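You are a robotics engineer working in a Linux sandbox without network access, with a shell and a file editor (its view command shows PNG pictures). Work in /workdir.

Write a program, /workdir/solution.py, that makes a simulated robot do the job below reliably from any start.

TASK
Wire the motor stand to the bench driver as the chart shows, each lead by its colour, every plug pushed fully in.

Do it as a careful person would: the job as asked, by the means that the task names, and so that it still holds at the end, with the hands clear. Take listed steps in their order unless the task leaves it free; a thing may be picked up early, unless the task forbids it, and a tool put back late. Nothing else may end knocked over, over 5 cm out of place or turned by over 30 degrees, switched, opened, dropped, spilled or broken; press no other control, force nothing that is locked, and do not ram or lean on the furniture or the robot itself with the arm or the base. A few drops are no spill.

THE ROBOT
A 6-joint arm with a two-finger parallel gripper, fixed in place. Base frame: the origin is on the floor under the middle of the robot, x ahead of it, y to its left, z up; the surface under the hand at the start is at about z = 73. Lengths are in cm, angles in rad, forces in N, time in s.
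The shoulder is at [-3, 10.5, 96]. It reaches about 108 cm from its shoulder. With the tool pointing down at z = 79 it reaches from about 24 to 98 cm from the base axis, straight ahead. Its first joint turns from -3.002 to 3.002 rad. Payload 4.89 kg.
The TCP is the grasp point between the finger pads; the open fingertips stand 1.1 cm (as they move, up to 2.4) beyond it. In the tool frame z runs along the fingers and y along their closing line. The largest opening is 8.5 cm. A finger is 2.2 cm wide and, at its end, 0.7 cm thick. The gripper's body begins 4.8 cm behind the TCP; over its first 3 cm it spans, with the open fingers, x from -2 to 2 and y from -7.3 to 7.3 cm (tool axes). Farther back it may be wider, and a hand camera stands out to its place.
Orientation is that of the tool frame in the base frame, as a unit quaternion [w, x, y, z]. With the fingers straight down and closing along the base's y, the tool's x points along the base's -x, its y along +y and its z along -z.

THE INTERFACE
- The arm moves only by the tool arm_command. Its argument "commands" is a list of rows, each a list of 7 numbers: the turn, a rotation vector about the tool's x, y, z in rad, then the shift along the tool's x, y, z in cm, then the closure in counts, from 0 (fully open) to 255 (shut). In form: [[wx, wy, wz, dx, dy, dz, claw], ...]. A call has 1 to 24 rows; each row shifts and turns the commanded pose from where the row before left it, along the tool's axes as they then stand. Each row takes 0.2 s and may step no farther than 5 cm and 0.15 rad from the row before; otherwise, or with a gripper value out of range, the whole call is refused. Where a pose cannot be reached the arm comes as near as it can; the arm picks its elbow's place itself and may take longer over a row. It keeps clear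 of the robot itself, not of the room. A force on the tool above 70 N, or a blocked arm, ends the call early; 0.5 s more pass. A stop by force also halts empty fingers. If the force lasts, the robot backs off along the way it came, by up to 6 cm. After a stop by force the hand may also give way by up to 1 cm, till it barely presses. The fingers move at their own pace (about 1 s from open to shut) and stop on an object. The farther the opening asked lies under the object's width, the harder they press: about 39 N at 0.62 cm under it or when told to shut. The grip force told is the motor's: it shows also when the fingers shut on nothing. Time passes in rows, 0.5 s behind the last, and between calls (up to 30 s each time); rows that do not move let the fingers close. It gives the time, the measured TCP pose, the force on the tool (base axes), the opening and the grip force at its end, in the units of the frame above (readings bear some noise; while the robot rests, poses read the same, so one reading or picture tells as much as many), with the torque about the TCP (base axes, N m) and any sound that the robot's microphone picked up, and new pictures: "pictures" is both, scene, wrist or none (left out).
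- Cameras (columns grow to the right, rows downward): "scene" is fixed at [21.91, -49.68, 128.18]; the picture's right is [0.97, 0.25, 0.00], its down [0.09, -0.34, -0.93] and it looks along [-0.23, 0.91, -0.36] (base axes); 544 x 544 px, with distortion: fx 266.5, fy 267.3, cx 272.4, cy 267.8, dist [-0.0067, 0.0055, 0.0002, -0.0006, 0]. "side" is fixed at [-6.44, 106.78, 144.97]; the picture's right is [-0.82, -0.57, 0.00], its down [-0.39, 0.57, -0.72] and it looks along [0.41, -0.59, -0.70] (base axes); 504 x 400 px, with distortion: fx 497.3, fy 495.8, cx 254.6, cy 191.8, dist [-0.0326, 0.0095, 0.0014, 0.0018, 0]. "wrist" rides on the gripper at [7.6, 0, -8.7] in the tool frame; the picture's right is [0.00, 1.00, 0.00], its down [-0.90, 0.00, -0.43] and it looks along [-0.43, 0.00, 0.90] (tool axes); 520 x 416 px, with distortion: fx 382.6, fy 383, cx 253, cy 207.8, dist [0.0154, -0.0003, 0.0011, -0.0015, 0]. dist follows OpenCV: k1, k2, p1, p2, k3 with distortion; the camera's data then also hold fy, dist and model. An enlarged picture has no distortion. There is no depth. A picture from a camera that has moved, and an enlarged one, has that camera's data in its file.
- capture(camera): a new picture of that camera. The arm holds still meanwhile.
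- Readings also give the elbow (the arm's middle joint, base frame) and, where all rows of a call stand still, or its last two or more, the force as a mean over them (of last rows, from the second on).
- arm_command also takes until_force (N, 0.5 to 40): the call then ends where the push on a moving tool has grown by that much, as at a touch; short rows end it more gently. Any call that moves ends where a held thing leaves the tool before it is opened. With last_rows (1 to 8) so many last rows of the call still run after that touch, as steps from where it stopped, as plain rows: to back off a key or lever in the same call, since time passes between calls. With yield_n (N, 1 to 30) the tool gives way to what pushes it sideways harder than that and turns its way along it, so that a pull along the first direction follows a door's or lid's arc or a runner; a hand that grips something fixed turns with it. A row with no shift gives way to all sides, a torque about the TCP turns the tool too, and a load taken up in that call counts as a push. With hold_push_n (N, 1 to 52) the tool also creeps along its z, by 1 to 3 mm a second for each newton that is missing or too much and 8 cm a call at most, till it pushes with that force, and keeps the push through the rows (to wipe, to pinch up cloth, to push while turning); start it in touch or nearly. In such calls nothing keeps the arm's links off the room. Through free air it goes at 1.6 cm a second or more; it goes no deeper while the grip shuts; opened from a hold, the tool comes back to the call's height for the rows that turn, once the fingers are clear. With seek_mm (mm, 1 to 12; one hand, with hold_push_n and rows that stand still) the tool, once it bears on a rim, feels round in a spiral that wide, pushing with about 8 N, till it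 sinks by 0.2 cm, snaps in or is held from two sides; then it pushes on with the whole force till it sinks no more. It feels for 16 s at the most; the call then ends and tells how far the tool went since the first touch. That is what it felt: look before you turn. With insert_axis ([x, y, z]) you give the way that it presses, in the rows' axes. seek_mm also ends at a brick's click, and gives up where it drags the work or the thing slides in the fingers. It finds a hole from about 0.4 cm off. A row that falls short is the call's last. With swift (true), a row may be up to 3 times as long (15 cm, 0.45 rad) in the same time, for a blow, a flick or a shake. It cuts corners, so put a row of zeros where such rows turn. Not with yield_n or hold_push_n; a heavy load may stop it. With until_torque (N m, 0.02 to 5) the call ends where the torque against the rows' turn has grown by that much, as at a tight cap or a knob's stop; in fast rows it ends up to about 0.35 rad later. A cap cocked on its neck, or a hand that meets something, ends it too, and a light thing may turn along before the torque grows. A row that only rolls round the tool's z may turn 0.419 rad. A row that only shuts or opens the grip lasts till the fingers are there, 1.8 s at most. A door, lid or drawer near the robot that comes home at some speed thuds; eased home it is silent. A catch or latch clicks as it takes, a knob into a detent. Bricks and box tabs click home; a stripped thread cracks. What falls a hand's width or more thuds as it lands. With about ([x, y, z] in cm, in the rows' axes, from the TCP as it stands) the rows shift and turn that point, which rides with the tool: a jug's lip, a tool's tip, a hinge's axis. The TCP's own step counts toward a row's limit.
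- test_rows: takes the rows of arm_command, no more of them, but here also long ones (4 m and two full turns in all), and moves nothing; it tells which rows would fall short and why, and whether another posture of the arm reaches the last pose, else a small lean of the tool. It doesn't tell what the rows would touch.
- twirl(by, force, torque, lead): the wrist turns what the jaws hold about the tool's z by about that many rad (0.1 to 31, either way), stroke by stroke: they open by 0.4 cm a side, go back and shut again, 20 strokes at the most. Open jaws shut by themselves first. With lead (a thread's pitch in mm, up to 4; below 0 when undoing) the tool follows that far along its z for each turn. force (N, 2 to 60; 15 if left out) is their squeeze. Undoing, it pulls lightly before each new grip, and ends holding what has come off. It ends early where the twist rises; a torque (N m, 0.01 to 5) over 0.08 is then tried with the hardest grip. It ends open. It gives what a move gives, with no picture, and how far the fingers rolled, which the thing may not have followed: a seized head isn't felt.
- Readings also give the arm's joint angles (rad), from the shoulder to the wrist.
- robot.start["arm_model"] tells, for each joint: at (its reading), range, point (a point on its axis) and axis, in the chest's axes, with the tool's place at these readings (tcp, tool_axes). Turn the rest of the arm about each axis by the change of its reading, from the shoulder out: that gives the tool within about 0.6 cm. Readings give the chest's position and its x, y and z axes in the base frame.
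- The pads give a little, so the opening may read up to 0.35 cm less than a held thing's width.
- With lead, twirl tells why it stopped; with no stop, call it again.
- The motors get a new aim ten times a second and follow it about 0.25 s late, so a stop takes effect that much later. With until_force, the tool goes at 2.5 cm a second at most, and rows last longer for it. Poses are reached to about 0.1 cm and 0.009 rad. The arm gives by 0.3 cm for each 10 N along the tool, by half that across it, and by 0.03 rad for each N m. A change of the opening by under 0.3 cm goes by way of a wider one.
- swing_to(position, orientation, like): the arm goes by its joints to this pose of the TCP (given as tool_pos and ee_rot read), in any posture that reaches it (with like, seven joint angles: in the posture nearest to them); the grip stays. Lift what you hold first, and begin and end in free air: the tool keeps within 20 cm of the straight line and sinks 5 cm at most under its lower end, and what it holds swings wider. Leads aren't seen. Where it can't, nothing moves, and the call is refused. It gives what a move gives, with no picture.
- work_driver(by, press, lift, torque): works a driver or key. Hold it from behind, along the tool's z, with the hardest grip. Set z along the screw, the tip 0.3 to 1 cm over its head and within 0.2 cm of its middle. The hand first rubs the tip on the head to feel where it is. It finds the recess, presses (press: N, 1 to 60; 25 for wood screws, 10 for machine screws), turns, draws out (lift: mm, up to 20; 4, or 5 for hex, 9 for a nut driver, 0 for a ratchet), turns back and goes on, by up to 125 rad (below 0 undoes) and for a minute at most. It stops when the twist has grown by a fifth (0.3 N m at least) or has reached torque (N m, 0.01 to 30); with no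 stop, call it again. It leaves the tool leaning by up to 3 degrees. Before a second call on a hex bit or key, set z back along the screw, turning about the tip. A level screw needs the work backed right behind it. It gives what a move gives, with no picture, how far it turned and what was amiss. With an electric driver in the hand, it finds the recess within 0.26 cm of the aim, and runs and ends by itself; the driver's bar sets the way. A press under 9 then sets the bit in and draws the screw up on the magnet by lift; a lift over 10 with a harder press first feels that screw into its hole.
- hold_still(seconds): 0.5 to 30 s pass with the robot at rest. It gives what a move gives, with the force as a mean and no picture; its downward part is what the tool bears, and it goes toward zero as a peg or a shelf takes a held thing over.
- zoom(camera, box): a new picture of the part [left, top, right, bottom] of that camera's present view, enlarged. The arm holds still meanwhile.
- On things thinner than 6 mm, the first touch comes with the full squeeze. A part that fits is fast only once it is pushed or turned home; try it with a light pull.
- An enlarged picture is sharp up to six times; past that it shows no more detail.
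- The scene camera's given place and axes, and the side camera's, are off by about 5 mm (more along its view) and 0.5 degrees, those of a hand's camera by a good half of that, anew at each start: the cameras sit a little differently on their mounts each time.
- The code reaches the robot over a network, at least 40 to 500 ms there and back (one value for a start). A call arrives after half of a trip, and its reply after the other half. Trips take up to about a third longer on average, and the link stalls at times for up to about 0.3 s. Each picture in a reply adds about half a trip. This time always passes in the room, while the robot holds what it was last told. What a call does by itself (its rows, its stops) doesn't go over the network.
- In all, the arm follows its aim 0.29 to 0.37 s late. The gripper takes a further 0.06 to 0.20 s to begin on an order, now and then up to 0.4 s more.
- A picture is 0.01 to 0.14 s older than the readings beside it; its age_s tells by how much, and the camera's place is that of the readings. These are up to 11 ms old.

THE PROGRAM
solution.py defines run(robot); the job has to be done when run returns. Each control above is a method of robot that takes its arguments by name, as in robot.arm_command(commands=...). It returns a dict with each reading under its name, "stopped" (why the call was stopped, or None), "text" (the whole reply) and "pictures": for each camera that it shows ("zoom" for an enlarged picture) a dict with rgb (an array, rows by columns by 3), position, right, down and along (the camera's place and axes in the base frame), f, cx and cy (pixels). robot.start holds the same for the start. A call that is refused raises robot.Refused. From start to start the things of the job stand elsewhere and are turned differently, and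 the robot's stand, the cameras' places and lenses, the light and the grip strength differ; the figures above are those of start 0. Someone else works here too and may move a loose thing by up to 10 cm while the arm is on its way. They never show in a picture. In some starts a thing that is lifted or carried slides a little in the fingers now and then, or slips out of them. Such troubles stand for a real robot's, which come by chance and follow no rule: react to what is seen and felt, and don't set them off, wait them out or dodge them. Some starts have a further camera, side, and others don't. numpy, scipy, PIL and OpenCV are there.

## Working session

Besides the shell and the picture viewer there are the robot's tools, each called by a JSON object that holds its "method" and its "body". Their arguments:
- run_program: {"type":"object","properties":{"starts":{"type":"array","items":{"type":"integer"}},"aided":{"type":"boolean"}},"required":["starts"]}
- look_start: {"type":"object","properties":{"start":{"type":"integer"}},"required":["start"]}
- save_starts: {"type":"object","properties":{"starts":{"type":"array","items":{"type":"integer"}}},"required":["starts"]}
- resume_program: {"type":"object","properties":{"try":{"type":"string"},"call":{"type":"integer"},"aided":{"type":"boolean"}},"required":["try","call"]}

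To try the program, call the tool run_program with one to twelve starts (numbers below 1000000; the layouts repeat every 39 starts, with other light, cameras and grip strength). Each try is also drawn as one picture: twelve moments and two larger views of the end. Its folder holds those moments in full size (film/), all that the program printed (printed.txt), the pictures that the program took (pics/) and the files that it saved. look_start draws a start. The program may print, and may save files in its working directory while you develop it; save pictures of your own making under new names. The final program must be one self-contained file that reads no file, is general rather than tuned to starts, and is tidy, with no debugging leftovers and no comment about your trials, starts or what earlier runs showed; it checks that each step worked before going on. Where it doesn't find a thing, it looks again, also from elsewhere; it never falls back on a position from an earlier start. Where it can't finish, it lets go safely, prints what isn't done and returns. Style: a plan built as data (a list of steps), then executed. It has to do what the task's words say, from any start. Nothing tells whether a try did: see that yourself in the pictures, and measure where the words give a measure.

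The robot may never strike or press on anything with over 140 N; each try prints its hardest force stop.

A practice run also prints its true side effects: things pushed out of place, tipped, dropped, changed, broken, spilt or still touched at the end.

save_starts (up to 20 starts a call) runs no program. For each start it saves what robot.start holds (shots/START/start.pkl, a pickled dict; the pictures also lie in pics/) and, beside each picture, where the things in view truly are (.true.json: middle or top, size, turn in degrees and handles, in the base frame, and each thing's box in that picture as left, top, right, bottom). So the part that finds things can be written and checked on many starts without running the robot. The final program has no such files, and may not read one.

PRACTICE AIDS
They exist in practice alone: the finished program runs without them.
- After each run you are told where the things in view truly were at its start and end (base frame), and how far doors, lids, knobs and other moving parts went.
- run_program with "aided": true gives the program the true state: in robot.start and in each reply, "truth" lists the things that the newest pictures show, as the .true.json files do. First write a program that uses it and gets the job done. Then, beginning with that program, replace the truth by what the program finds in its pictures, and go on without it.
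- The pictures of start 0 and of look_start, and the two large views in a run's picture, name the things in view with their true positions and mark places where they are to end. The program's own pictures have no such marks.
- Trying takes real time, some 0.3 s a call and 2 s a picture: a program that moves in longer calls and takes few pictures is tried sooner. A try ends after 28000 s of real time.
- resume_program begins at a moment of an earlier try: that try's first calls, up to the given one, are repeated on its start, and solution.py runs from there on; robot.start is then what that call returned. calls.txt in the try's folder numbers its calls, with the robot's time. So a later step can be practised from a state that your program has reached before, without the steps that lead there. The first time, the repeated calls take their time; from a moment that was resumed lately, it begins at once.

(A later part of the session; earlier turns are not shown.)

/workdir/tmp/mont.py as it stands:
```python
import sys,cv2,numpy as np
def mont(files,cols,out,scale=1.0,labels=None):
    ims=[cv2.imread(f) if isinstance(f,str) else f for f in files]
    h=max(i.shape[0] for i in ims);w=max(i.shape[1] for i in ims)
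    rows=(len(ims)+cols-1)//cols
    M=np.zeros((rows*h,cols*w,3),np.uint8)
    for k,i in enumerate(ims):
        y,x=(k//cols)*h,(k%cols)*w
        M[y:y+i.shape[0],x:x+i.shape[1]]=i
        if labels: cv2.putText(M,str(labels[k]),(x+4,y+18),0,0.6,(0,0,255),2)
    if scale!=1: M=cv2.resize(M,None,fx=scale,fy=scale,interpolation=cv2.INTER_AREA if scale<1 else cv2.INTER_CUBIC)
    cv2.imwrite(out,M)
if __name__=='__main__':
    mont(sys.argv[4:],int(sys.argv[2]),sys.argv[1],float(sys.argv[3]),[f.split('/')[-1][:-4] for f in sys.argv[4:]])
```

```bash
cd /workdir/dev; cat p3.py; cat dbg.py
```

```text
# ---------------------------------------------------------------- the hand

def hand_points(opening):
    """Points on the surface of the hand, in the tool frame."""
    levels, half_x, half_y = np.transpose(HAND_OUTLINE[::-1])
    along = np.linspace(-1, 1, 9)
    ring = np.array([(side, t) for side in (-1, 1) for t in along] + [(t, side) for side in (-1, 1) for t in along[2:-2:2]])
    points = [grid(*np.linspace(low, high, 3).T).reshape(-1, 3) for low, high in HAND_FITTINGS]
    for z in np.linspace(levels[0], levels[-1], 36):
        width = np.interp(z, levels, half_y)
        if z > -8:
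            width = min(width + max(opening - ASTRIDE, -0.9 * (z > -2)) / 2, 7.4)
        points.append(np.column_stack([ring * [np.interp(z, levels, half_x), width], np.full(len(ring), z)]))
    return np.vstack(points)


class Hand:
    """The gripper with its camera, moved by poses in the base frame."""

    def __init__(self, robot):
        self.robot = robot
        self.opening = WIDE_OPEN
        self.note(robot.start)
        self.waist = np.add(robot.start["chest position"], robot.start["arm_model"]["point"][0])
        self.picture = robot.start["pictures"]["wrist"]
        told = np.transpose([self.picture[axis] for axis in ("right", "down", "along")])
        self.camera_axes = self.axes.T @ told
        self.mount = np.append((self.picture["position"] - self.position) @ told, np.zeros(3))

    def note(self, reply):
        self.position = np.array(reply["tool_pos"])
        self.axes = Rotation.from_quat(np.roll(reply["ee_rot"], -1)).as_matrix()
        self.width = reply["width"]
        self.force = np.array(reply.get("mean force", reply["wrist_force"]))
        self.joints = reply["joint angles"]
        return reply

    @property
    def pose(self):
        ahead = -self.axes[:, 0]
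        winding = self.joints[0] - self.joints[-1]
        yaw = winding + wrap(np.arctan2(ahead[1], ahead[0]) - winding)
        return Pose(self.position, yaw, np.arcsin(ahead[2]), np.arctan2(self.axes[2, 1], -self.axes[2, 2]))

    # ---- what the arm can do

    def wrist(self, pose):
        return pose.position - WRIST_LENGTH * pose.axes[:, 2]

    def stretch(self, pose):
        x, y, z = self.wrist(pose) - self.waist
        return np.hypot(np.sqrt(max(x * x + y * y - WRIST_ASIDE ** 2, 0)) - WRIST_AHEAD, z)

    def unwound(self, pose):
        """The same pose, with the yaw at which the wrist comes to it."""
        x, y, _ = self.wrist(pose) - self.waist
        swing = np.arctan2(y, x) - np.arcsin(min(WRIST_ASIDE / np.hypot(x, y), 1))
        return replace(pose, yaw=swing + wrap(pose.yaw - swing)), abs(wrap(pose.yaw - swing))

    def reaches(self, pose):
        return (self.stretch(pose) < ARM_REACH and np.linalg.norm(self.wrist(pose)[:2]) > BODY_RADIUS
                and self.unwound(pose)[1] < WRIST_TURN)

    def drawn_in(self, pose):
        """The pose, drawn level toward the robot as far as the arm's reach needs."""
        inward = (self.waist - self.wrist(pose)) * [1, 1, 0]
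        poses = (pose.shifted(share * inward) for share in np.arange(0, 0.5, 0.003))
        return next((near for near in poses if self.stretch(near) < ARM_REACH), pose)

    # ---- moving

    def call(self, control, **arguments):
        try:
            return getattr(self.robot, control)(**arguments)
        except self.robot.Refused as refusal:
            raise Trouble(f"the robot refuses: {refusal}") from refusal

    def command(self, rows, **options):
        claw = float(np.clip((WIDE_OPEN - self.opening) / 0.0346, 0, 255)) if self.opening > SHUT else 255.0
        commands = [[float(value) for value in row] + [claw] for row in rows]
        return self.note(self.call("arm_command", commands=commands, **options))

    def travel(self, *goals, step=4.0, **options):
        """Moves along straight lines through poses; tells whether it came through without a stop."""
        start, position, axes = self.pose, self.position, self.axes
        rows = []
        for goal in goals:
            turn = np.abs(np.subtract(astuple(goal)[1:], astuple(start)[1:])).sum()
            count = int(max(np.linalg.norm(goal.position - start.position) / step, turn / 0.14)) + 1
            for k in range(1, count + 1):
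                pose = start.towards(goal, k / count)
                rows.append(np.append(Rotation.from_matrix(axes.T @ pose.axes).as_rotvec(), (pose.position - position) @ axes))
                position, axes = pose.position, pose.axes
            start = goal
        rows += [np.zeros(6)] * 2
        return not any(self.command(rows[k:k + 24], **options)["stopped"] for k in range(0, len(rows), 24))

    def settle(self, goal, tolerance):
        """Takes out the last error of a move."""
        for _ in range(2):
            if np.linalg.norm(goal.position - self.position) > tolerance:
                self.travel(goal, step=0.5)
        if np.linalg.norm(goal.position - self.position) > 0.4:
            raise Trouble("the hand does not come to its place")

    def grip(self, opening):
        self.opening = opening
        self.command([np.zeros(6)])

    # ---- looking

    def view(self, picture):
        tip = np.interp(self.width, [2.5, 6.0, 8.5], [FINGERTIP, 2.0, 1.15]) + 0.1
        side = np.array([(-0.1, tip), (0.9, tip), (1.5, tip - 0.8), (3.3, -4.0), (-0.1, -4.0)]) + [self.width / 2, 0]
        finger = np.array([(x, y, z) for x in (-1.25, 1.25) for y, z in side])
        fingers = [self.position + finger * [1, sign, 1] @ self.axes.T for sign in (-1, 1)]
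        return View(picture, self.position, self.mount, fingers)

    def look(self, at=None):
        """A new picture, enlarged to hold the given points."""
        if at is None:
            return self.view(self.call("capture", camera="wrist")["pictures"]["wrist"])
        right, down, along = (self.axes @ self.camera_axes).T
        whole = self.view({**self.picture, "right": right, "down": down, "along": along})
        size = np.array(whole.rgb.shape[1::-1])
        pixels = np.clip(whole.project(at), 0, size)
        half = size / 2 * np.clip(np.max(np.ptp(pixels, axis=0) / size), 0.2, 1)
        middle = np.clip((pixels.min(axis=0) + pixels.max(axis=0)) / 2, half, size - half)
        box = np.clip(np.round([middle - half, middle + half]), 0, size).ravel().astype(int).tolist()
        return self.view(self.call("zoom", camera="wrist", box=box)["pictures"]["zoom"])


# ================= debugging (not part of the final program)
import pickle as _pk, time as _tm, sys
np.set_printoptions(precision=2, suppress=True, linewidth=170)
_S = dict(n=0, truth=[], clock=0, t0=_tm.time(), job=None)
_logf = open('log.txt', 'w')
def _log(*a):
    print(f"[{_S['clock']:.0f}|{_tm.time()-_S['t0']:.0f}]", *a, file=_logf); _logf.flush()
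def _save(name, I):
    _S['n'] += 1; cv2.imwrite(f"d{_S['n']:03d}_{name}.jpg", I); return _S['n']
def _wrap(cls, name):
    def deco(f):
        old = getattr(cls, name) if cls else globals()[name]
        g = lambda *a, **k: f(old, *a, **k)
        setattr(cls, name, g) if cls else globals().__setitem__(name, g)
    return deco
@_wrap(Hand, 'note')
def _(old, s, r):
    _S['clock'] = r['clock']; old(s, r)
    ex = [l for l in r['text'].split('\n') if l.startswith('heard')]
    if r['stopped'] or ex: _log('   stop', s.position, 'F', s.force, 'w', s.width, (r['stopped'] or '')[:110], ex)
    return r
class _Rob:
    def __init__(s, r): s.r = r; s.start = r.start; s.Refused = r.Refused
    def __getattr__(s, n):
        def f(**k):
            o = getattr(s.r, n)(**k)
            if n in ('zoom', 'capture') and 'truth' in o: _S['truth'] = o['truth']
            return o
        return f
def _err(p):
    T = [t for t in _S['truth'] if t['name'] == p.colour + ' plug']
    if not T: return ''
    t = min(T, key=lambda t: np.linalg.norm(t['centre'] - p.behind(0.7)))
    return 'truth-est', (t['centre'] - p.behind(0.7)) @ frame(p.yaw), 'tilt', t.get('tilt')
def _drawfit(v, plug, pin=(0, 0)):
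    I = v.rgb[..., ::-1].astype(np.uint8).copy()
    pts = plug_contour(v, plug, pin)[0]
    for p in v.project(plug.front + pts @ frame(plug.yaw, plug.pitch).T): cv2.circle(I, tuple(p.round().astype(int).tolist()), 1, (0, 0, 255), -1)
    return I
@_wrap(None, 'fit_plug')
def _(old, views, guess, doubt, hidden=(0, 0)):
    with_pin = hidden; p = old(views, guess, doubt, hidden)
    n = _save('fit', np.hstack([_drawfit(v, p, with_pin) for v in views]))
    if hidden[0] < 0: _dump(f'held{n:03d}', views=[_pack(v) for v in views], guess=astuple(guess))
    _log(f'  fit#{n}', p.colour, 'moved', (p.front - guess.front) @ frame(guess.yaw), 'z %.2f yaw %.2f pitch %.2f score %.2f' % (p.front[2] - _S['job'].bench.z, p.yaw, p.pitch, p.score), *_err(p))
    return p
def _draw(ov, plugs=()):
    pal = np.array([[255, 255, 255], [0, 200, 0], [0, 220, 255], [255, 80, 0]], np.float32)
    I = np.where(ov.seen[..., None], np.where(ov.bench.top[..., None], 60, 30), 0) + ov.anything[..., None] * np.array([0, 0, 90])
    L = ov.layers[..., :4] * ov.bench.top[..., None]; I = I * (1 - L.max(2, keepdims=True)) + L @ pal
    I = np.clip(I, 0, 255).astype(np.uint8).copy()
    c = lambda p: tuple(((ov.bench.local(p)[:2] - Bench.CORNER) / 0.1)[::-1].round().astype(int).tolist())
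    for p, txt, col in plugs:
        cv2.arrowedLine(I, c(p.behind(3)), c(p.behind(-1.6)), (255, 0, 255), 1, tipLength=0.3)
        cv2.putText(I, txt, tuple(np.add(c(p.front), (-30, -14)).tolist()), 0, 0.5, col, 1)
    return I[60:440, 70:920]
@_wrap(Job, 'survey')
def _(old, s, *a):
    _S['views'] = old(s, *a); return _S['views']
def _map(s, ov, marks, name='map'):
    I = _draw(ov, marks)
    V = np.hstack([v.rgb[..., ::-1].astype(np.uint8) for v in sorted(_S['views'], key=lambda v: v.position[1])])
    V = cv2.resize(V, (I.shape[1], V.shape[0] * I.shape[1] // V.shape[1]), interpolation=cv2.INTER_AREA)
    return _save(name, np.vstack([V, I]))
def _marks(s):
    ov, M, T = s.overview, [], []
    for c in COLOURS:
        for p in ov.plugs(c)[:len(s.open_sockets(c))]:
            g = s.plug_grasp(p, ov); t = f'{p.score:.2f}' + ('G' if s.plug_grasp(p) is None else 'X' if g is None else '' if g.true else f'o{g.opening:.1f}')
            M.append((p, t, (255, 255, 0))); T.append(f'{c[:4]}{s.bench.local(p.front)[:2].round().astype(int).tolist()}{t[4:]}')
    return M, ' '.join(T).replace(', ', ',')
@_wrap(Job, 'free_plugs')
def _(old, s, colour, attempt):
    P = old(s, colour, attempt)
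    if _S.get('ov') is not s.overview:
        _S['ov'] = s.overview; M, T = _marks(s); n = _map(s, s.overview, M); _dump(f'map{n:03d}', views=[_pack(v) for v in _S['views']]); _log(f'map#{n}', T)
    return P
@_wrap(Job, 'laying_way')
def _(old, s, c, held):
    t = _tm.time(); w = old(s, c, held); L = s.bench.local
    _log('RELAY', c, 'from', L(held.position)[:2].round(), 'landing', L(w[0].position - 6 * heading(w[0].yaw))[:2].round(), 'rest', L(w[-1].position)[:2].round(), '%.1fs' % (_tm.time() - t)); return w
@_wrap(Job, 'set_aside')
def _(old, s, p, g):
    _log('ASIDE', p.colour, s.bench.local(p.behind(2))[:2].round()); old(s, p, g); _log('  put at', s.bench.local(s.hand.position)[:2].round())
@_wrap(Job, 'unplug')
def _(old, s, k, r):
    _log('UNPLUG', str(k)); old(s, k, r)
@_wrap(None, 'calibrate')
def _(old, *a):
    r = old(*a); _log('cal', r[0][:3], r[0][3:] * 100, [b.middle for b in r[1]], round(r[2], 3)); return r
@_wrap(Job, 'seize')
def _(old, s, g):
    try: old(s, g)
    finally: _log('  seize', s.hand.position - g.pose.position, 'z %.2f lean %.2f roll %.2f yaw %.2f open %.2f width %.2f' % (s.hand.position[2], g.pose.lean, g.pose.roll, g.pose.yaw, g.opening, s.hand.width))
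@_wrap(Job, 'push_home')
def _(old, s, *a):
    p = s.hand.position; old(s, *a); _log('  pressed', (s.hand.position - p)[:2])
@_wrap(Job, 'gap')
def _(old, s, k):
    g = old(s, k); _log('  gap', str(k), g and round(g, 2)); return g
@_wrap(Trouble, '__init__')
def _(old, s, *a):
    old(s, *a); _log('TROUBLE', *a)
@_wrap(Job, '__init__')
def _(old, s, r):
    _S['job'] = s; old(s, _Rob(r))
def _pack(v):
    d = dict(v.__dict__); d['rgb'] = v.rgb.astype(np.uint8); d['truth'] = _S['truth']; return d
def _state(b):
    return dict(boxes=[(x.name, x.middle, x.yaw) for x in b.boxes], top=np.packbits(b.top), seated={(s.box, s.name): c for s, c in b.seated.items()})
def _dump(name, **k):
    import gzip; _pk.dump(dict(k, bench=_state(_S['job'].bench)), gzip.open(name + '.pkz', 'wb', 1))
_said = []
def print(*a, file=None, _p=print):
    if file is not None: return _p(*a, file=file)
    if a[0].startswith(('Not done', 'All')): _p(*a)
```

```bash
cd /workdir/dev; cat p4.py
```

```text
# ---------------------------------------------------------------- the job

# Where the camera looks for the boxes from: x, y and yaw.
LOOKOUTS = ((18, 56, 0.0), (18, 40, 0.0), (22, 70, 0.0), (10, 52, 0.0), (24, 50, 0.5), (24, 60, -0.5), (34, 20, 0.0))
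LOOKOUT_HEIGHT = 33.0
# The views of the sockets that calibrate the camera: distance, yaw, slant and lead.
CALIBRATION_VIEWS = ((27, 0.0, 1.2, 0.05), (27, 0.6, 0.9, 0.1), (27, -0.5, 0.9, 0.1), (25, 0.0, 0.6, -0.15))
# The parts of the bench that one picture takes in: the camera's place to the left, and from where to where.
SURVEY_STATIONS = ((6.0, -8.0, 33.0), (-22.0, -46.0, -5.0))
SURVEY_HEIGHT = 50.0
# The ways to hold the tool at a grasp, the best first: lean and roll.
TILTS = ((0, 0), (0.12, 0), (0.24, 0), (0, 0.14), (0, -0.14), (0.2, 0.14), (0.2, -0.14), (0.38, 0), (-0.2, 0), (-0.38, 0))
# Where a plug is gripped to be plugged in, and where else if it is only to be moved.
GRIP_BEHIND = 1.95
OTHER_GRIPS = (1.2, 0.5, 2.6)
# The hand's way as it lays down a hanging lead: its distance from where the far plug lands, and its height.
LAYING_WAY = ((6, 43), (6, 40), (10, 36), (17, 30), (25, 21), (31, 11))
LAID_SPANS = (36.0, 31.0)
TETHER = 30.0
PIN_IN_HAND = (-3.6, 0.0, 2.0)
HOVER = 10.0
CARRY = 5.0
TOUCH = 3.0
SNAG = 7.0
PUSH = 25.0
SEATED_GAPS = (0.07, 0.1, 0.15)
ROUNDS = 3


def around(plug, margin):
    """The corners of the space round a plug."""
    space = corners((-PLUG_TAIL - margin, -0.6 - margin, 0), (PIN_LENGTH[plug.colour] + margin, 0.6 + margin, 0))
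    return plug.front + space @ frame(plug.yaw, plug.pitch).T


@dataclass(frozen=True)
class Grasp:
    """How the hand takes a plug. It is true if the plug can be plugged in just as it is then held."""
    pose: Pose
    opening: float
    true: bool


class Job:
    """The robot at the bench, and what it has found out and done so far."""

    def __init__(self, robot):
        self.hand = Hand(robot)
        self.bench = None
        self.wiring = {}
        self.overview = None
        self.failures = []
        self.put_back_at = None

    # ---- getting about

    def room(self, pose, opening=None):
        """The gap between the hand at a pose and the nearest solid."""
        points = hand_points(self.hand.opening if opening is None else opening)
        if opening is None and self.put_back_at is not None:
            points = np.vstack([points, PIN_IN_HAND])
        return self.bench.clearance(pose.position + points @ pose.axes.T).min()

    def route(self, goal):
        """The lowest way to a pose that keeps the hand off the solids."""
        start, goal = self.hand.pose, self.hand.unwound(goal)[0]
        needed = min(1.5, 0.8 * self.room(start), 0.8 * self.room(goal))
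        heights = start.position[2], goal.position[2]
        for level in np.arange(min(heights), max(heights) + 32, 3.0):
            first, second = (pose.shifted(max(level - pose.position[2], 0) * UP) for pose in (start, goal))
            if all(self.room(first.towards(second, share)) >= needed for share in np.linspace(0, 1, 25)):
                return first, self.hand.drawn_in(second), goal
        raise Trouble("there is no free way for the hand")

    def go(self, goal):
        if not self.hand.travel(*self.route(goal)) and np.linalg.norm(goal.position - self.hand.position) > 3:
            raise Trouble("the hand was stopped on its way")

    def look_from(self, pose, at=None):
        self.go(self.hand.drawn_in(pose))
        return self.hand.look(at)

    # ---- finding out what is to be done

    def find_sockets(self, attempt):
        hand, found = self.hand, {}
        hand.travel(hand.pose.shifted(max(ROUGH_BENCH_Z + 39 - hand.position[2], 0) * UP))
        for x, y, yaw in LOOKOUTS[attempt:] + LOOKOUTS[:attempt]:
            pose = Pose.placing(CAMERA_PLACE, np.array([x, y, ROUGH_BENCH_Z + LOOKOUT_HEIGHT]), yaw, 0.38)
            hand.travel(pose.shifted(max(hand.position[2] - pose.position[2], 0) * UP), pose)
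            views = [hand.look()]
            found.update(find_boxes(views[0], yaw))
            if len(found) == len(SOCKET_NAMES):
                break
        else:
            raise Trouble("the boxes were not found")
        self.bench = bench = Bench(list(found.values()))
        for distance, yaw, slant, lead in CALIBRATION_VIEWS:
            views.append(self.look_from(Pose.viewing(bench.at(0, 0, SOCKET_HEIGHT), distance, bench.yaw + yaw, slant, lead)))
        mount, boxes, _ = calibrate(views, bench.boxes, hand.mount)
        mount, boxes, misfit = calibrate(views, boxes, mount)
        if misfit > 0.5:
            raise Trouble("the views of the sockets do not agree")
        hand.mount, self.bench = mount, Bench(boxes)
        return True

    def read_wiring(self, attempt):
        bench = self.bench
        aside, back, up = ((0, 0, 0), (-3, 4, 2), (-6, -3, -2), (2, 0, 5), (-3, 8, -4))[attempt % 5]
        eye = bench.at(-21 - back, aside - 2, LOOKOUT_HEIGHT + up)
        chart = read_chart(self.look_from(Pose.placing(CAMERA_PLACE, eye, bench.yaw, 0.87)))
        if chart is None:
            raise Trouble("the chart cannot be read")
        self.wiring = {bench.sockets[label]: colour for colour in COLOURS for label in chart[colour]}
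        return True

    def survey(self, shift=0.0):
        """Pictures of the whole bench from above."""
        bench, hand, views = self.bench, self.hand, []
        here = bench.local(hand.position)[1]
        hand.travel(hand.drawn_in(hand.pose.shifted(max(bench.z + 17 - hand.position[2], 0) * UP)))
        hand.opening = WIDE_OPEN
        for left, start, end in sorted(SURVEY_STATIONS, key=lambda station: abs(station[0] - here)):
            pose = Pose.viewing(bench.at(-12, left + shift), SURVEY_HEIGHT, bench.yaw, 0.06, 0.15)
            region = corners((-28, start + min(shift, 0), 0), (6, end + max(shift, 0), 0))
            views.append(self.look_from(pose, bench.at(*region.T)))
        hand.opening = ASTRIDE
        return views

    def map_bench(self, attempt):
        views = self.survey()
        self.bench.learn_top(self.bench.overlook(views))
        self.overview = self.bench.overlook(views)
        return True

    def loose_plugs(self, colour, attempt):
        """The plugs of a lead that lie on the bench; where some are missing, it looks again from elsewhere."""
        wanted = len(self.open_sockets(colour))
        if self.overview is None:
            self.overview = self.bench.overlook(self.survey())
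        if len(self.overview.plugs(colour)) < wanted:
            self.overview = self.bench.overlook(self.survey((-9, 5, -16)[attempt % 3]))
        return self.overview.plugs(colour)[:wanted]

    def open_sockets(self, colour):
        sockets = [s for s, wanted in self.wiring.items() if wanted == colour and s not in self.bench.seated]
        return sorted(sockets, key=lambda socket: self.bench.local(socket.place)[1])

    def filled_sockets(self, colour):
        return [socket for socket, there in self.bench.seated.items() if there == colour]

    # ---- taking hold

    def grasp_at(self, point, yaw, opening=ASTRIDE, lift=0.0):
        """The best pose with the fingertips astride a point and lift above the bench, or None."""
        for lean, roll in TILTS:
            rise = 1.1 * np.sin(abs(lean)) + 1.75 * np.sin(abs(roll))
            reach = FINGERTIP - (point[2] - self.bench.z - lift - rise) / (np.cos(lean) * np.cos(roll))
            pose = self.hand.unwound(Pose.placing([0, 0, reach], point, yaw, lean, roll))[0]
            if (opening <= ASTRIDE or not roll) and self.hand.reaches(pose) and self.room(pose, opening) > 0.35:
                return pose
        return None

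    def plug_grasp(self, plug, overview=None):
        """The best grasp of a plug, or None; what lies round the plug is heeded if an overview is given."""
        grasps = []
        for behind in (GRIP_BEHIND, *OTHER_GRIPS):
            point = plug.behind(behind)
            point[2] = max(point[2], self.bench.z + PLUG_RADIUS)
            left, right = (overview.finger_place(plug.colour, point, plug.yaw, side) if overview else ASTRIDE / 2
                           for side in (1, -1))
            if left is None or right is None:
                continue
            # With a cable between them, the fingertips stay a little higher, so that it slips under the plug.
            alone = max(left, right) <= ASTRIDE / 2
            lift = max(point[2] - self.bench.z - 0.95, 0 if alone else 0.2)
            pose = self.grasp_at(point + (left - right) / 2 * heading(plug.yaw + np.pi / 2), plug.yaw, left + right, lift)
            if pose is not None:
                true = behind == GRIP_BEHIND and lift == 0 and pose.lean >= 0 and abs(plug.pitch) < 0.15
                grasps.append(Grasp(pose, left + right, true))
        return min(grasps, default=None,
                   key=lambda g: (not g.true, max(g.opening, ASTRIDE) + 2 * abs(g.pose.lean) + 4 * abs(g.pose.roll)))

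    def free_plugs(self, colour, attempt):
        """The loose plugs of a lead that the hand can take, and has not failed at twice."""
        return [plug for plug in self.loose_plugs(colour, attempt)
                if self.failures_near(plug.front) < 2 and self.plug_grasp(plug, self.overview)]

    def failures_near(self, place):
        return sum(np.linalg.norm((place - failed)[:2]) < 2.5 for failed in self.failures)

    def hover(self, pose, aside=0.0):
        pose = pose.shifted(HOVER * UP + aside * heading(pose.yaw + np.pi / 2))
        while self.room(pose) < 1:
            pose = pose.shifted(UP)
        return pose

    def examine(self, plug):
        """Looks at a plug from two sides close by; gives its exact pose, and its grasp."""
        self.failures.append(plug.front)
        above = replace(self.plug_grasp(plug, self.overview).pose, roll=0.0)
        side = min((self.hover(above, aside) for aside in (-5, 5)),
                   key=lambda pose: pose.position[2] + 0.05 * abs(self.hand.stretch(pose) - 55))
        views = [self.look_from(pose, around(plug, 3.0)) for pose in (side, self.hover(above))]
        overview = self.bench.overlook(views[1:])
        near = [p for p in overview.plugs(plug.colour) if np.linalg.norm(p.behind(1.5) - plug.behind(1.5)) < 2.5]
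        if not near:
            raise Trouble(f"the {plug.colour} plug is not where it was")
        plug = fit_plug(views, replace(near[0], front=near[0].behind(0.2) + 0.1 * UP), (0.3, 0.15, 0.3, 0.06, 0.1))
        grasp = self.plug_grasp(plug, overview)
        if grasp is None or plug.score < 0.3:
            raise Trouble(f"the {plug.colour} plug is not free")
        return plug, grasp

    def seize(self, grasp):
        """Brings the fingertips down to a plug and grips it; checks that it is a plug that they hold."""
        hand, above = self.hand, grasp.pose.shifted(1.6 * UP)
        hand.opening = grasp.opening
        hand.travel(above.shifted(2 * UP), above, step=2.0)
        hand.settle(above, 0.2)
        hand.travel(grasp.pose.shifted(-0.05 * UP), step=0.16, until_force=TOUCH)
        if hand.position[2] - grasp.pose.position[2] > 0.45:
            raise Trouble("the fingers land on something")
        hand.grip(SHUT)
        if not 1.05 < hand.width < (1.36 if grasp.true else 1.8):
            raise Trouble(f"the fingers shut to {hand.width:.2f} cm")

    def seize_seated(self, socket, gap):
        pose = self.seat_pose([-GRIP_BEHIND, 0, 1.8], 0.0, socket).shifted(-gap * heading(socket.yaw))
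        self.go(self.hand.drawn_in(pose.shifted(CARRY * UP)))
        self.seize(Grasp(pose, ASTRIDE, True))

    def carry(self, *goals):
        """Moves the held plug through poses, and stops if its lead catches."""
        through = self.hand.travel(*goals, step=2.0, until_force=SNAG)
        if self.hand.width < 0.7:
            raise Trouble("the plug slipped out")
        if not through:
            raise Trouble("the lead caught")

    def lift(self, by):
        self.carry(self.hand.drawn_in(self.hand.pose.shifted(by * UP)))

    def let_go(self):
        """Opens the fingers, and lifts them clear."""
        hand = self.hand
        if hand.opening == SHUT:
            hand.grip(ASTRIDE)
        self.put_back_at = None
        hand.travel(hand.drawn_in(hand.pose.shifted(max(self.bench.z + 11 - hand.position[2], 0) * UP)), step=1.5)
        hand.opening = ASTRIDE

    def put_down(self, pose):
        self.carry(*self.route(pose.shifted(2.5 * UP)))
        self.hand.travel(self.hand.unwound(pose)[0].shifted(-0.1 * UP), step=0.25, until_force=TOUCH)
        self.let_go()

    # ---- bringing plugs into the open

    def comfort(self, colour):
        """For each cell of the bench, how well it suits a plug that is to be taken up from there."""
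        bench, hand = self.bench, self.hand
        ahead, left, _ = np.moveaxis(bench.local(bench.places), 2, 0)
        from_edge = bench.distance_to(~bench.top)
        from_waist, from_base = (np.linalg.norm((bench.places - axis)[..., :2], axis=2) for axis in (hand.waist, 0))
        comfort = (2.0 * np.minimum(bench.distance_to(self.overview.others(colour)), 3.5)
                   + 2.0 * np.minimum(from_edge, 6)
                   + 2.0 * np.minimum(bench.clearance(bench.places), 8)
                   + 0.25 * np.minimum(np.hypot(left, 2 * np.minimum(ahead + 15, 0)), 18)
                   - np.maximum(from_waist - ARM_REACH - WRIST_AHEAD, 0) - np.maximum(BODY_RADIUS + 2 - from_base, 0))
        return (comfort * (from_edge > 2.5)).astype(np.float32)

    def resting(self, held, place, yaw):
        """The pose that puts a plug down at a place as it is held, or None if it could not be taken up again."""
        pose = replace(held, position=np.append(place[:2], held.position[2]), yaw=yaw)
        if self.hand.reaches(pose) and self.room(pose, ASTRIDE) > 0.5 and self.grasp_at(place, yaw) is not None:
            return pose
        return None

    def set_aside(self, plug, grasp):
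        """Moves a plug to a clear place near by."""
        bench = self.bench
        places = bench.places[::5, ::5].reshape(-1, 3)
        pivot, distances = plug.behind(16), np.linalg.norm(places - plug.behind(GRIP_BEHIND), axis=1)
        merit = (self.comfort(plug.colour)[::5, ::5].ravel() - 0.2 * distances - 100 * (distances < 2.5)
                 - 0.3 * np.abs(np.linalg.norm(places - pivot, axis=1) - 14))
        for socket in self.filled_sockets(plug.colour):
            merit -= 100 * (np.linalg.norm(places - socket.place + PLUG_TAIL * heading(socket.yaw), axis=1) > TETHER)
        rests = (self.resting(grasp.pose, places[k], bearing(places[k] - pivot)) for k in np.argsort(-merit)[:1000])
        rest = next((pose for pose in rests if pose is not None), None)
        if rest is None:
            raise Trouble(f"there is no room for the {plug.colour} plug")
        self.take(grasp)
        self.lift(3)
        self.put_down(rest)

    def laying_way(self, colour, held):
        """The poses that lift a whole lead by one plug, and lay it down where both plugs lie clear."""
        bench, hand = self.bench, self.hand
        comfort, from_lumps = self.comfort(colour), bench.distance_to(self.overview.lumps(colour))
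        places = bench.places[::10, ::10][comfort[::10, ::10] > 0]
        options = [(yaw, span) for yaw in np.arange(0, 2 * np.pi, 0.1) for span in LAID_SPANS]
        merits = []
        for yaw, span in options:
            line = places[:, None] - np.outer(np.linspace(0, span, 19), heading(yaw))
            merits.append(bench.read(comfort, line[:, [0, -1]]).sum(axis=1) + 0.4 * span - 0.7 * abs(wrap(yaw - held.yaw))
                          + 2 * np.minimum(bench.read(from_lumps, line).min(axis=1), 2.5)
                          - 0.08 * np.linalg.norm(places - held.position, axis=1))
        for option, k in zip(*np.unravel_index(np.argsort(-np.ravel(merits))[:4000], np.shape(merits))):
            yaw, span = options[option]
            landing = places[k] - span * heading(yaw)
            way = [replace(held, position=landing + min(out, span) * heading(yaw) + up * UP, yaw=yaw) for out, up in LAYING_WAY]
            if not hand.reaches(way[0]):
                continue
            rest = self.resting(held, places[k], yaw)
            if rest is not None and self.grasp_at(landing, yaw + np.pi) is not None:
                return [hand.unwound(hand.drawn_in(pose))[0] for pose in way] + [rest]
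        raise Trouble(f"there is no room for the {colour} lead")

    def lay(self, way):
        self.lift(4)
        bend = self.hand.pose.towards(way[0], 0.3)
        self.carry(*self.route(self.hand.drawn_in(bend.shifted((self.bench.z + 26 - bend.position[2]) * UP))), *way[:-1])
        self.put_down(way[-1])

    def take(self, grasp):
        self.overview = None
        self.seize(grasp)
        self.put_back_at = grasp.pose

    def lay_anew(self, colour, free):
        """Lays a lead down anew, by a free plug or else by its seated one."""
        if free:
            _, grasp = self.examine(free[0])
            way = self.laying_way(colour, grasp.pose)
            self.take(grasp)
        elif self.filled_sockets(colour):
            socket = self.filled_sockets(colour)[0]
            way = self.laying_way(colour, Pose(socket.place + (FINGERTIP - SOCKET_HEIGHT) * UP, socket.yaw))
            self.unplug(socket, way[-1])
        else:
            self.failures.clear()
            raise Trouble(f"neither plug of the {colour} lead can be gripped")
        self.lay(way)
        self.failures.clear()

    def unplug(self, socket, rest):
        hand, self.overview = self.hand, None
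        self.seize_seated(socket, 0.0)
        if not hand.travel(hand.pose.shifted(-3.5 * heading(socket.yaw)), step=0.3, until_force=PUSH):
            raise Trouble(f"the plug in {socket} does not come out")
        del self.bench.seated[socket]
        self.put_back_at = rest

    def lay_out(self, attempt):
        """Lays anew a loose lead that has a plug out of sight or out of the hand's reach; tells if none has."""
        loose = [colour for colour in COLOURS if not self.filled_sockets(colour)]
        for colour in sorted(loose, key=lambda colour: len(self.loose_plugs(colour, attempt))):
            free = self.free_plugs(colour, attempt)
            if free and sum(self.plug_grasp(plug) is not None for plug in self.loose_plugs(colour, attempt)) < 2:
                self.lay_anew(colour, free)
                return False
        return True

    # ---- plugging in

    def held(self, guess):
        """The plug between the fingers, as the hand camera sees it."""
        hand = self.hand
        plug = fit_plug([hand.look(around(guess, 1.0))], guess, (0.2, 0.06, 0.15, 0.02, 0.05), hidden=(-2.8, -0.1))
        if plug.score < 0.3 or not 1.0 < hand.width < 1.4:
            raise Trouble(f"the {plug.colour} plug is not in the fingers")
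        return plug

    def seat_pose(self, front, pitch, socket):
        """The pose at which a held plug is home; front is its place in the tool frame."""
        for lean in (-pitch, 0.05 - pitch, 0.1 - pitch):
            for roll in (0, 0.06, 0.12, 0.18):
                pose = Pose.placing(front, socket.place, socket.yaw, lean, roll)
                if self.hand.reaches(pose) and self.room(pose, SHUT) > 0.1:
                    return pose
        raise Trouble("the plug sits badly in the fingers")

    def push_home(self, socket):
        """Pushes the held plug in, and lets go of it while still bearing on it lightly."""
        hand, inward = self.hand, heading(socket.yaw)
        hand.travel(hand.pose.shifted(3.4 * inward), step=0.16, until_force=PUSH)
        hand.travel(hand.pose.shifted(0.25 * inward))
        self.let_go()

    def insert(self, plug, socket):
        """Carries the plug that was just gripped to its socket, and pushes it home."""
        hand, inward, pin = self.hand, heading(socket.yaw), PIN_LENGTH[plug.colour]
        front = (plug.front - hand.position) @ hand.axes * [1, 0, 1]
        pitch = -hand.pose.lean
        self.lift(CARRY)
        gate = hand.drawn_in(self.seat_pose(front, pitch, socket).shifted(3.0 * UP - (pin + 2.0) * inward))
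        self.carry(*self.route(gate.shifted(-1.5 * inward)), gate)
        for attempt in range(3):
            pose = hand.pose
            plug = self.held(Plug(plug.colour, hand.position + hand.axes @ front, pose.yaw, pitch + pose.lean))
            front, pitch = (plug.front - hand.position) @ hand.axes, plug.pitch - pose.lean
            home = self.seat_pose(front, pitch, socket)
            ready = home.shifted(-(pin + 0.35) * inward)
            if hand.travel(ready.shifted(-0.6 * inward), ready, step=1.0, until_force=SNAG):
                hand.settle(ready, 0.1)
                axis = (inward @ hand.axes).tolist()
                hand.command([np.zeros(6)] * 3, hold_push_n=18, seek_mm=3 + 2 * attempt, insert_axis=axis)
                if (home.position - hand.position) @ inward < pin - 0.6:
                    self.bench.seated[socket] = plug.colour
                    return self.push_home(socket)
            hand.travel(hand.pose.shifted(-2.0 * inward), step=0.5)
            self.carry(gate)
        raise Trouble(f"the {plug.colour} plug does not go into {socket}")

    def gap(self, socket):
        """How far a plug stands out from its socket, or None if it is not there."""
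        guess = Plug(self.wiring[socket], socket.place - 0.2 * heading(socket.yaw), socket.yaw)
        view = self.look_from(Pose.viewing(guess.behind(1), 22, socket.yaw, 0.1, 0.25), around(guess, 2.5))
        plug = fit_plug([view], guess, (0.4, 0.05, 0.02, 0.02, 0.02), hidden=(0.01, 2))
        body = plug.front + grid(np.linspace(-2.5, -0.5, 11), spread(0.3, 0.1), [0.3])[:, :, 0] @ frame(plug.yaw).T
        share = view.sample(self.bench.colours(view)[0][..., COLOURS.index(plug.colour)], body).mean()
        return (socket.place - plug.front) @ heading(socket.yaw) if share > 0.4 and plug.score > 0.25 else None

    def make_fast(self, socket):
        """Checks that a plug is fully in, and pushes it home if it is not."""
        for allowed in SEATED_GAPS:
            gap = self.gap(socket)
            if gap is None:
                del self.bench.seated[socket]
                raise Trouble(f"{socket} is empty")
            if gap < allowed:
                return
            self.seize_seated(socket, gap)
            self.push_home(socket)
        raise Trouble(f"the plug in {socket} is not fully in")

    def wire(self, colour, attempt):
        """Plugs in one end of a lead, or else brings an end into the open; tells whether both are in."""
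        bench, sockets = self.bench, self.open_sockets(colour)
        if not sockets:
            return True
        free = self.free_plugs(colour, attempt)
        if len(free) < len(sockets):
            self.lay_anew(colour, free)
            return False
        comfort = bench.read(self.comfort(colour), np.array([plug.behind(GRIP_BEHIND) for plug in free]))
        plug = free[np.argmin(comfort)]
        leftmost = bench.local(plug.front)[1] >= max(bench.local(other.front)[1] for other in free)
        socket = sockets[-1 if leftmost else 0]
        plug, grasp = self.examine(plug)
        if not grasp.true:
            self.set_aside(plug, grasp)
            return False
        self.take(grasp)
        self.insert(plug, socket)
        self.failures.clear()
        self.make_fast(socket)
        return not self.open_sockets(colour)

    def inspect(self, attempt):
        """Looks at every plug once more."""
        for socket in sorted(self.bench.seated, key=lambda socket: socket.place[1]):
            self.make_fast(socket)
        return True

    def withdraw(self, attempt):
        self.go(self.hand.drawn_in(Pose(self.bench.at(-18, -10, 30), self.bench.yaw)))
        return True

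    def recover(self):
        """Puts down what the hand holds, and lifts the hand clear."""
        hand, self.overview = self.hand, None
        if self.bench is None:
            return
        if self.put_back_at is not None and hand.width > 0.7:
            try:
                self.put_down(self.put_back_at)
            except Trouble:
                down = (self.bench.z + FINGERTIP + 0.2 - hand.position[2]) * UP
                hand.travel(hand.pose.shifted(down), step=0.4, until_force=TOUCH)
        self.let_go()


# ---------------------------------------------------------------- the plan

@dataclass(frozen=True)
class Step:
    """An action is called with its arguments and the number of the attempt, till it says that it is done."""
    title: str
    action: Callable
    arguments: tuple = ()
    attempts: int = 3


def looking_plan(job):
    return [Step("find the sockets", job.find_sockets),
            Step("read the chart", job.read_wiring, attempts=5),
            Step("map the bench", job.map_bench)]


def wiring_plan(job):
    """The leads go in from the inner sockets outward, so that none has to wind round another."""
    ends = {colour: [socket for socket, wanted in job.wiring.items() if wanted == colour] for colour in COLOURS}
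    order = sorted(COLOURS, key=lambda colour: np.linalg.norm(ends[colour][0].place - ends[colour][1].place).round())
    plan = []
    for colour in order:
        plan += [Step("bring the loose plugs into the open", job.lay_out, attempts=4),
                 Step(f"wire {ends[colour][0]} to {ends[colour][1]} with the {colour} lead", job.wire, (colour,), 9)]
    return plan + [Step("check that every plug is fully in", job.inspect, attempts=8)]


def execute(job, plan):
    """Works off the steps; gives those that did not work out."""
    undone = []
    for step in plan:
        for attempt in range(step.attempts):
            try:
                if step.action(*step.arguments, attempt):
                    break
            except Trouble as trouble:
                print(f"{step.title}: {trouble}")
                job.recover()
        else:
            undone.append(step)
    return undone


def run(robot):
    job = Job(robot)
    for step in looking_plan(job):
        if execute(job, [step]):
            print(f"Not done: could not {step.title}; nothing is wired.")
            return
    for _ in range(ROUNDS):
        undone = execute(job, wiring_plan(job))
        missing = [socket for socket in job.wiring if socket not in job.bench.seated]
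        if not missing:
            break
    undone += execute(job, [Step("take the hand clear", job.withdraw)])
    for step in undone:
        print(f"Not done: {step.title}")
    for socket in missing:
        print(f"Not done: the {job.wiring[socket]} plug is not in {socket}")
    if not undone and not missing:
        print("All plugs are in.")
```

```bash
cd /workdir; cat dev/x3.py dev/lib.py dev/t11.py; cat tmp/ev.py tmp/maps.py; ls runs | tail -30; nproc; free -g
```

```text
def run(robot):
    job = Job(robot); job.find_sockets(0); job.map_bench(0); b, h = job.bench, job.hand; L = b.local
    mode = {35.0: 'shut', 26.8: 'light', 50.0: 'sweep'}[round(robot.start["tool_pos"][0], 1)]
    ov = job.overview
    own = b.places[(ov.layer('yellow') > 0.7)]
    for left in (-8, 0, 8):
        near = own[np.abs(L(own)[:, 1] - left) < 0.3].mean(axis=0)
        g = job.grasp_at(near + [1.4, 0, 0], np.pi / 2); job.go(g.shifted(2 * UP)); h.travel(g, step=0.16, until_force=TOUCH)
        _log('RES cable touch', round(h.position[2] - g.position[2], 2), h.force); h.travel(g.shifted(3 * UP))
    p = max(ov.plugs('blue')[:2], key=lambda p: p.front[1])
    def truth():
        h.look(); return min((np.array(t['centre']) for t in _S['truth'] if t['name'] == 'blue plug'), key=lambda t: np.linalg.norm(t - h.position))
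    for k, lift in enumerate((0.4, 0.5, 0.6, 0.7, 0.8, 0.9)):
        job.overview = ov; p, _ = job.examine(p); pt = p.behind(GRIP_BEHIND); pt[2] = b.z + 0.6
        g = job.grasp_at(pt, p.yaw, lift=lift); t0 = truth()
        h.travel(g.shifted(2 * UP)); h.travel(g, step=0.3); h.settle(g, 0.04); z = h.position[2] - b.z - FINGERTIP
        side = heading(p.yaw + np.pi / 2) * (1 if k % 2 else -1)
        if mode == 'sweep':
            h.travel(g.shifted(2.0 * side), step=0.4); _log('RES sweep tip %.2f' % z, (truth() - t0) @ frame(p.yaw), h.force)
        else:
            h.grip(SHUT if mode == 'shut' else 1.0); r = h.command([np.zeros(6)] * 2); w = h.width; z2 = h.position[2] - b.z - FINGERTIP
            h.travel(g.shifted(2 * UP), step=0.5); _log('RES', mode, 'tip %.2f %.2f w %.2f %.2f F %.0f' % (z, z2, w, h.width, r['finger_force']), (truth() - t0) @ frame(p.yaw))
            h.travel(g.shifted(0.1 * UP), step=0.5); h.grip(ASTRIDE)
        job.let_go()
        q = b.overlook([h.look()]).plugs('blue'); p = min(q, key=lambda q: np.linalg.norm(q.front - p.front))
import sys,glob,gzip,pickle,time
sys.path.insert(0,'/workdir/tmp')
from mont import mont
exec(''.join(open(f'/workdir/dev/p{k}.py').read() for k in (1,2,3,4)))
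np.set_printoptions(precision=2,suppress=True,linewidth=170)
def unpack(d):
    v=View.__new__(View); v.__dict__.update(d); v.rgb=d['rgb'].astype(np.float32); return v
def load(f):
    D=pickle.load(gzip.open(f)); s=D['bench']; b=Bench([Box(*x) for x in s['boxes']])
    b.top=np.unpackbits(s['top']).reshape(Bench.SHAPE)>0; b.seated={b.sockets[k]:c for k,c in s['seated'].items()}
    D['bench']=b; D['views']=[unpack(v) for v in D['views']]; return D
src=open('/workdir/dev/dbg.py').read(); exec(src[src.index('def _drawfit'):src.index("@_wrap(None, 'fit_plug')")]); exec(src[src.index('def _draw(ov'):src.index("@_wrap(Job, 'survey')")])
bgr=lambda v: v.rgb[...,::-1].astype(np.uint8).copy()
def jview(f):
    import json
    J=json.load(open(f[:-4]+'.json')); J['rgb']=cv2.imread(f)[...,::-1]; far=np.array(J['position'])+np.array([[0,0,-.2],[0,.001,-.2],[.001,0,-.2]])+5*np.array(J['down'])
    return View(J,np.array(J['position']),np.zeros(6),[far,far])
def paint(L):
    pal=np.array([[255,255,255],[0,200,0],[0,220,255],[255,80,0]],np.float32)
    I=40+L[...,4:]*np.array([0,0,110]); return np.clip(I*(1-L[...,:4].max(2,keepdims=True))+L[...,:4]@pal,0,255).astype(np.uint8)
draw=_draw; drawfit=_drawfit
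from lib import *
class R:
    start=pickle.load(open('../shots/0/start.pkl','rb'))
ims=[];lab=[]
for k in (1,2,12,30,36,20):
    D=load(f'../runs/013_start{k}/survey.pkz'); j=Job(R); j.hand.opening=ASTRIDE; b=j.bench=D['bench']; t=time.time(); b.learn_top(b.overlook(D['views'])); ov=j.overview=b.overlook(D['views']); marks=[]; L=b.local
    for c in COLOURS:
        P=ov.plugs(c)[:2]; G=[j.plug_grasp(p,ov) for p in P]
        for p,g in zip(P,G): marks.append((p,('G' if j.plug_grasp(p) is None else 'X' if g is None else '' if g.true else f'o{g.opening:.1f}'),(255,255,0)))
        F=[g for g in G if g]
        if len(F)==1:
            t1=time.time(); w=j.laying_way(c,F[0].pose); land=w[0].position-6*heading(w[0].yaw)
            print(k,c,L(land)[:2],L(w[-1].position)[:2],'%.1fs'%(time.time()-t1))
            marks+=[(Plug('',land+2*-heading(w[0].yaw),w[0].yaw+np.pi),c+' land',(0,0,255)),(Plug('',w[-1].position+2*heading(w[0].yaw),w[-1].yaw),c+' rest',(0,255,0))]
    ims.append(draw(ov,marks)[20:]); lab.append(f'{k}')
mont(ims,3,'../tmp/m1.png',0.7,lab)
import sys,glob,re,itertools
for f in sorted(glob.glob(f'/workdir/runs/{sys.argv[1]}/log.txt')):
    out=[]
    for l in open(f):
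        t=l[1:l.find('|')]; b=l[l.find(']')+1:].strip()
        if b.startswith('gap'):
            g=b.split()
            if g[-1]=='None' or float(g[-1])>0.06: out.append(f'gap {g[1][0]}{g[2]} {g[-1]}')
        elif 'snap' in b: out.append('S')
        elif 'pop' in b: out.append(f'{t}POP')
        elif b.startswith(('RELAY','ASIDE','UNPLUG','TROUBLE','PINCH')): out.append(t+' '+re.sub(r'\s+',' ',b).replace('TROUBLE','!').replace('. ',' ').replace('.]',']').replace('[ ','[').replace('the ','')[:62])
        elif b.startswith('map#') and len(sys.argv)>2: out.append(b)
    s='; '.join(k+(f' x{n}' if (n:=len(list(g)))>1 else '') for k,g in itertools.groupby(out))
    print(f.split('/')[-2],s[:int(sys.argv[2]) if len(sys.argv)>2 else 1300],'\n')
import sys,glob,cv2
from mont import mont
d=sys.argv[1]; F=sorted(glob.glob(f'/workdir/runs/{d}/d*_map.jpg')+glob.glob(f'/workdir/runs/{d}/d*_tug.jpg'))
if len(sys.argv)>2: F=[f for f in F if str(int(f.split('/')[-1][1:4])) in sys.argv[2:]]
F=F[:12]; cols=2 if len(F)<=4 else 3 if len(F)<=9 else 4
mont(F,cols,'/workdir/tmp/m1.png',{2:0.9,3:0.66,4:0.55}[cols],[f.split('/')[-1][:-4] for f in F])
013_start30
013_start36
013_start7
013_start9
014_start0
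014_start1
014_start16
014_start2
014_start20
014_start29
014_start30
014_start36
015_start1
015_start12
015_start2
015_start29
015_start36
015_start9
016_start1
016_start2
016_start22
016_start30
016_start33
016_start36
016_start5
016_start6
016_start7
017_start12
017_start2
017_start9
2
               total        used        free      shared  buff/cache   available
Mem:               3           0           3           0           0           3
Swap:              0           0           0
```

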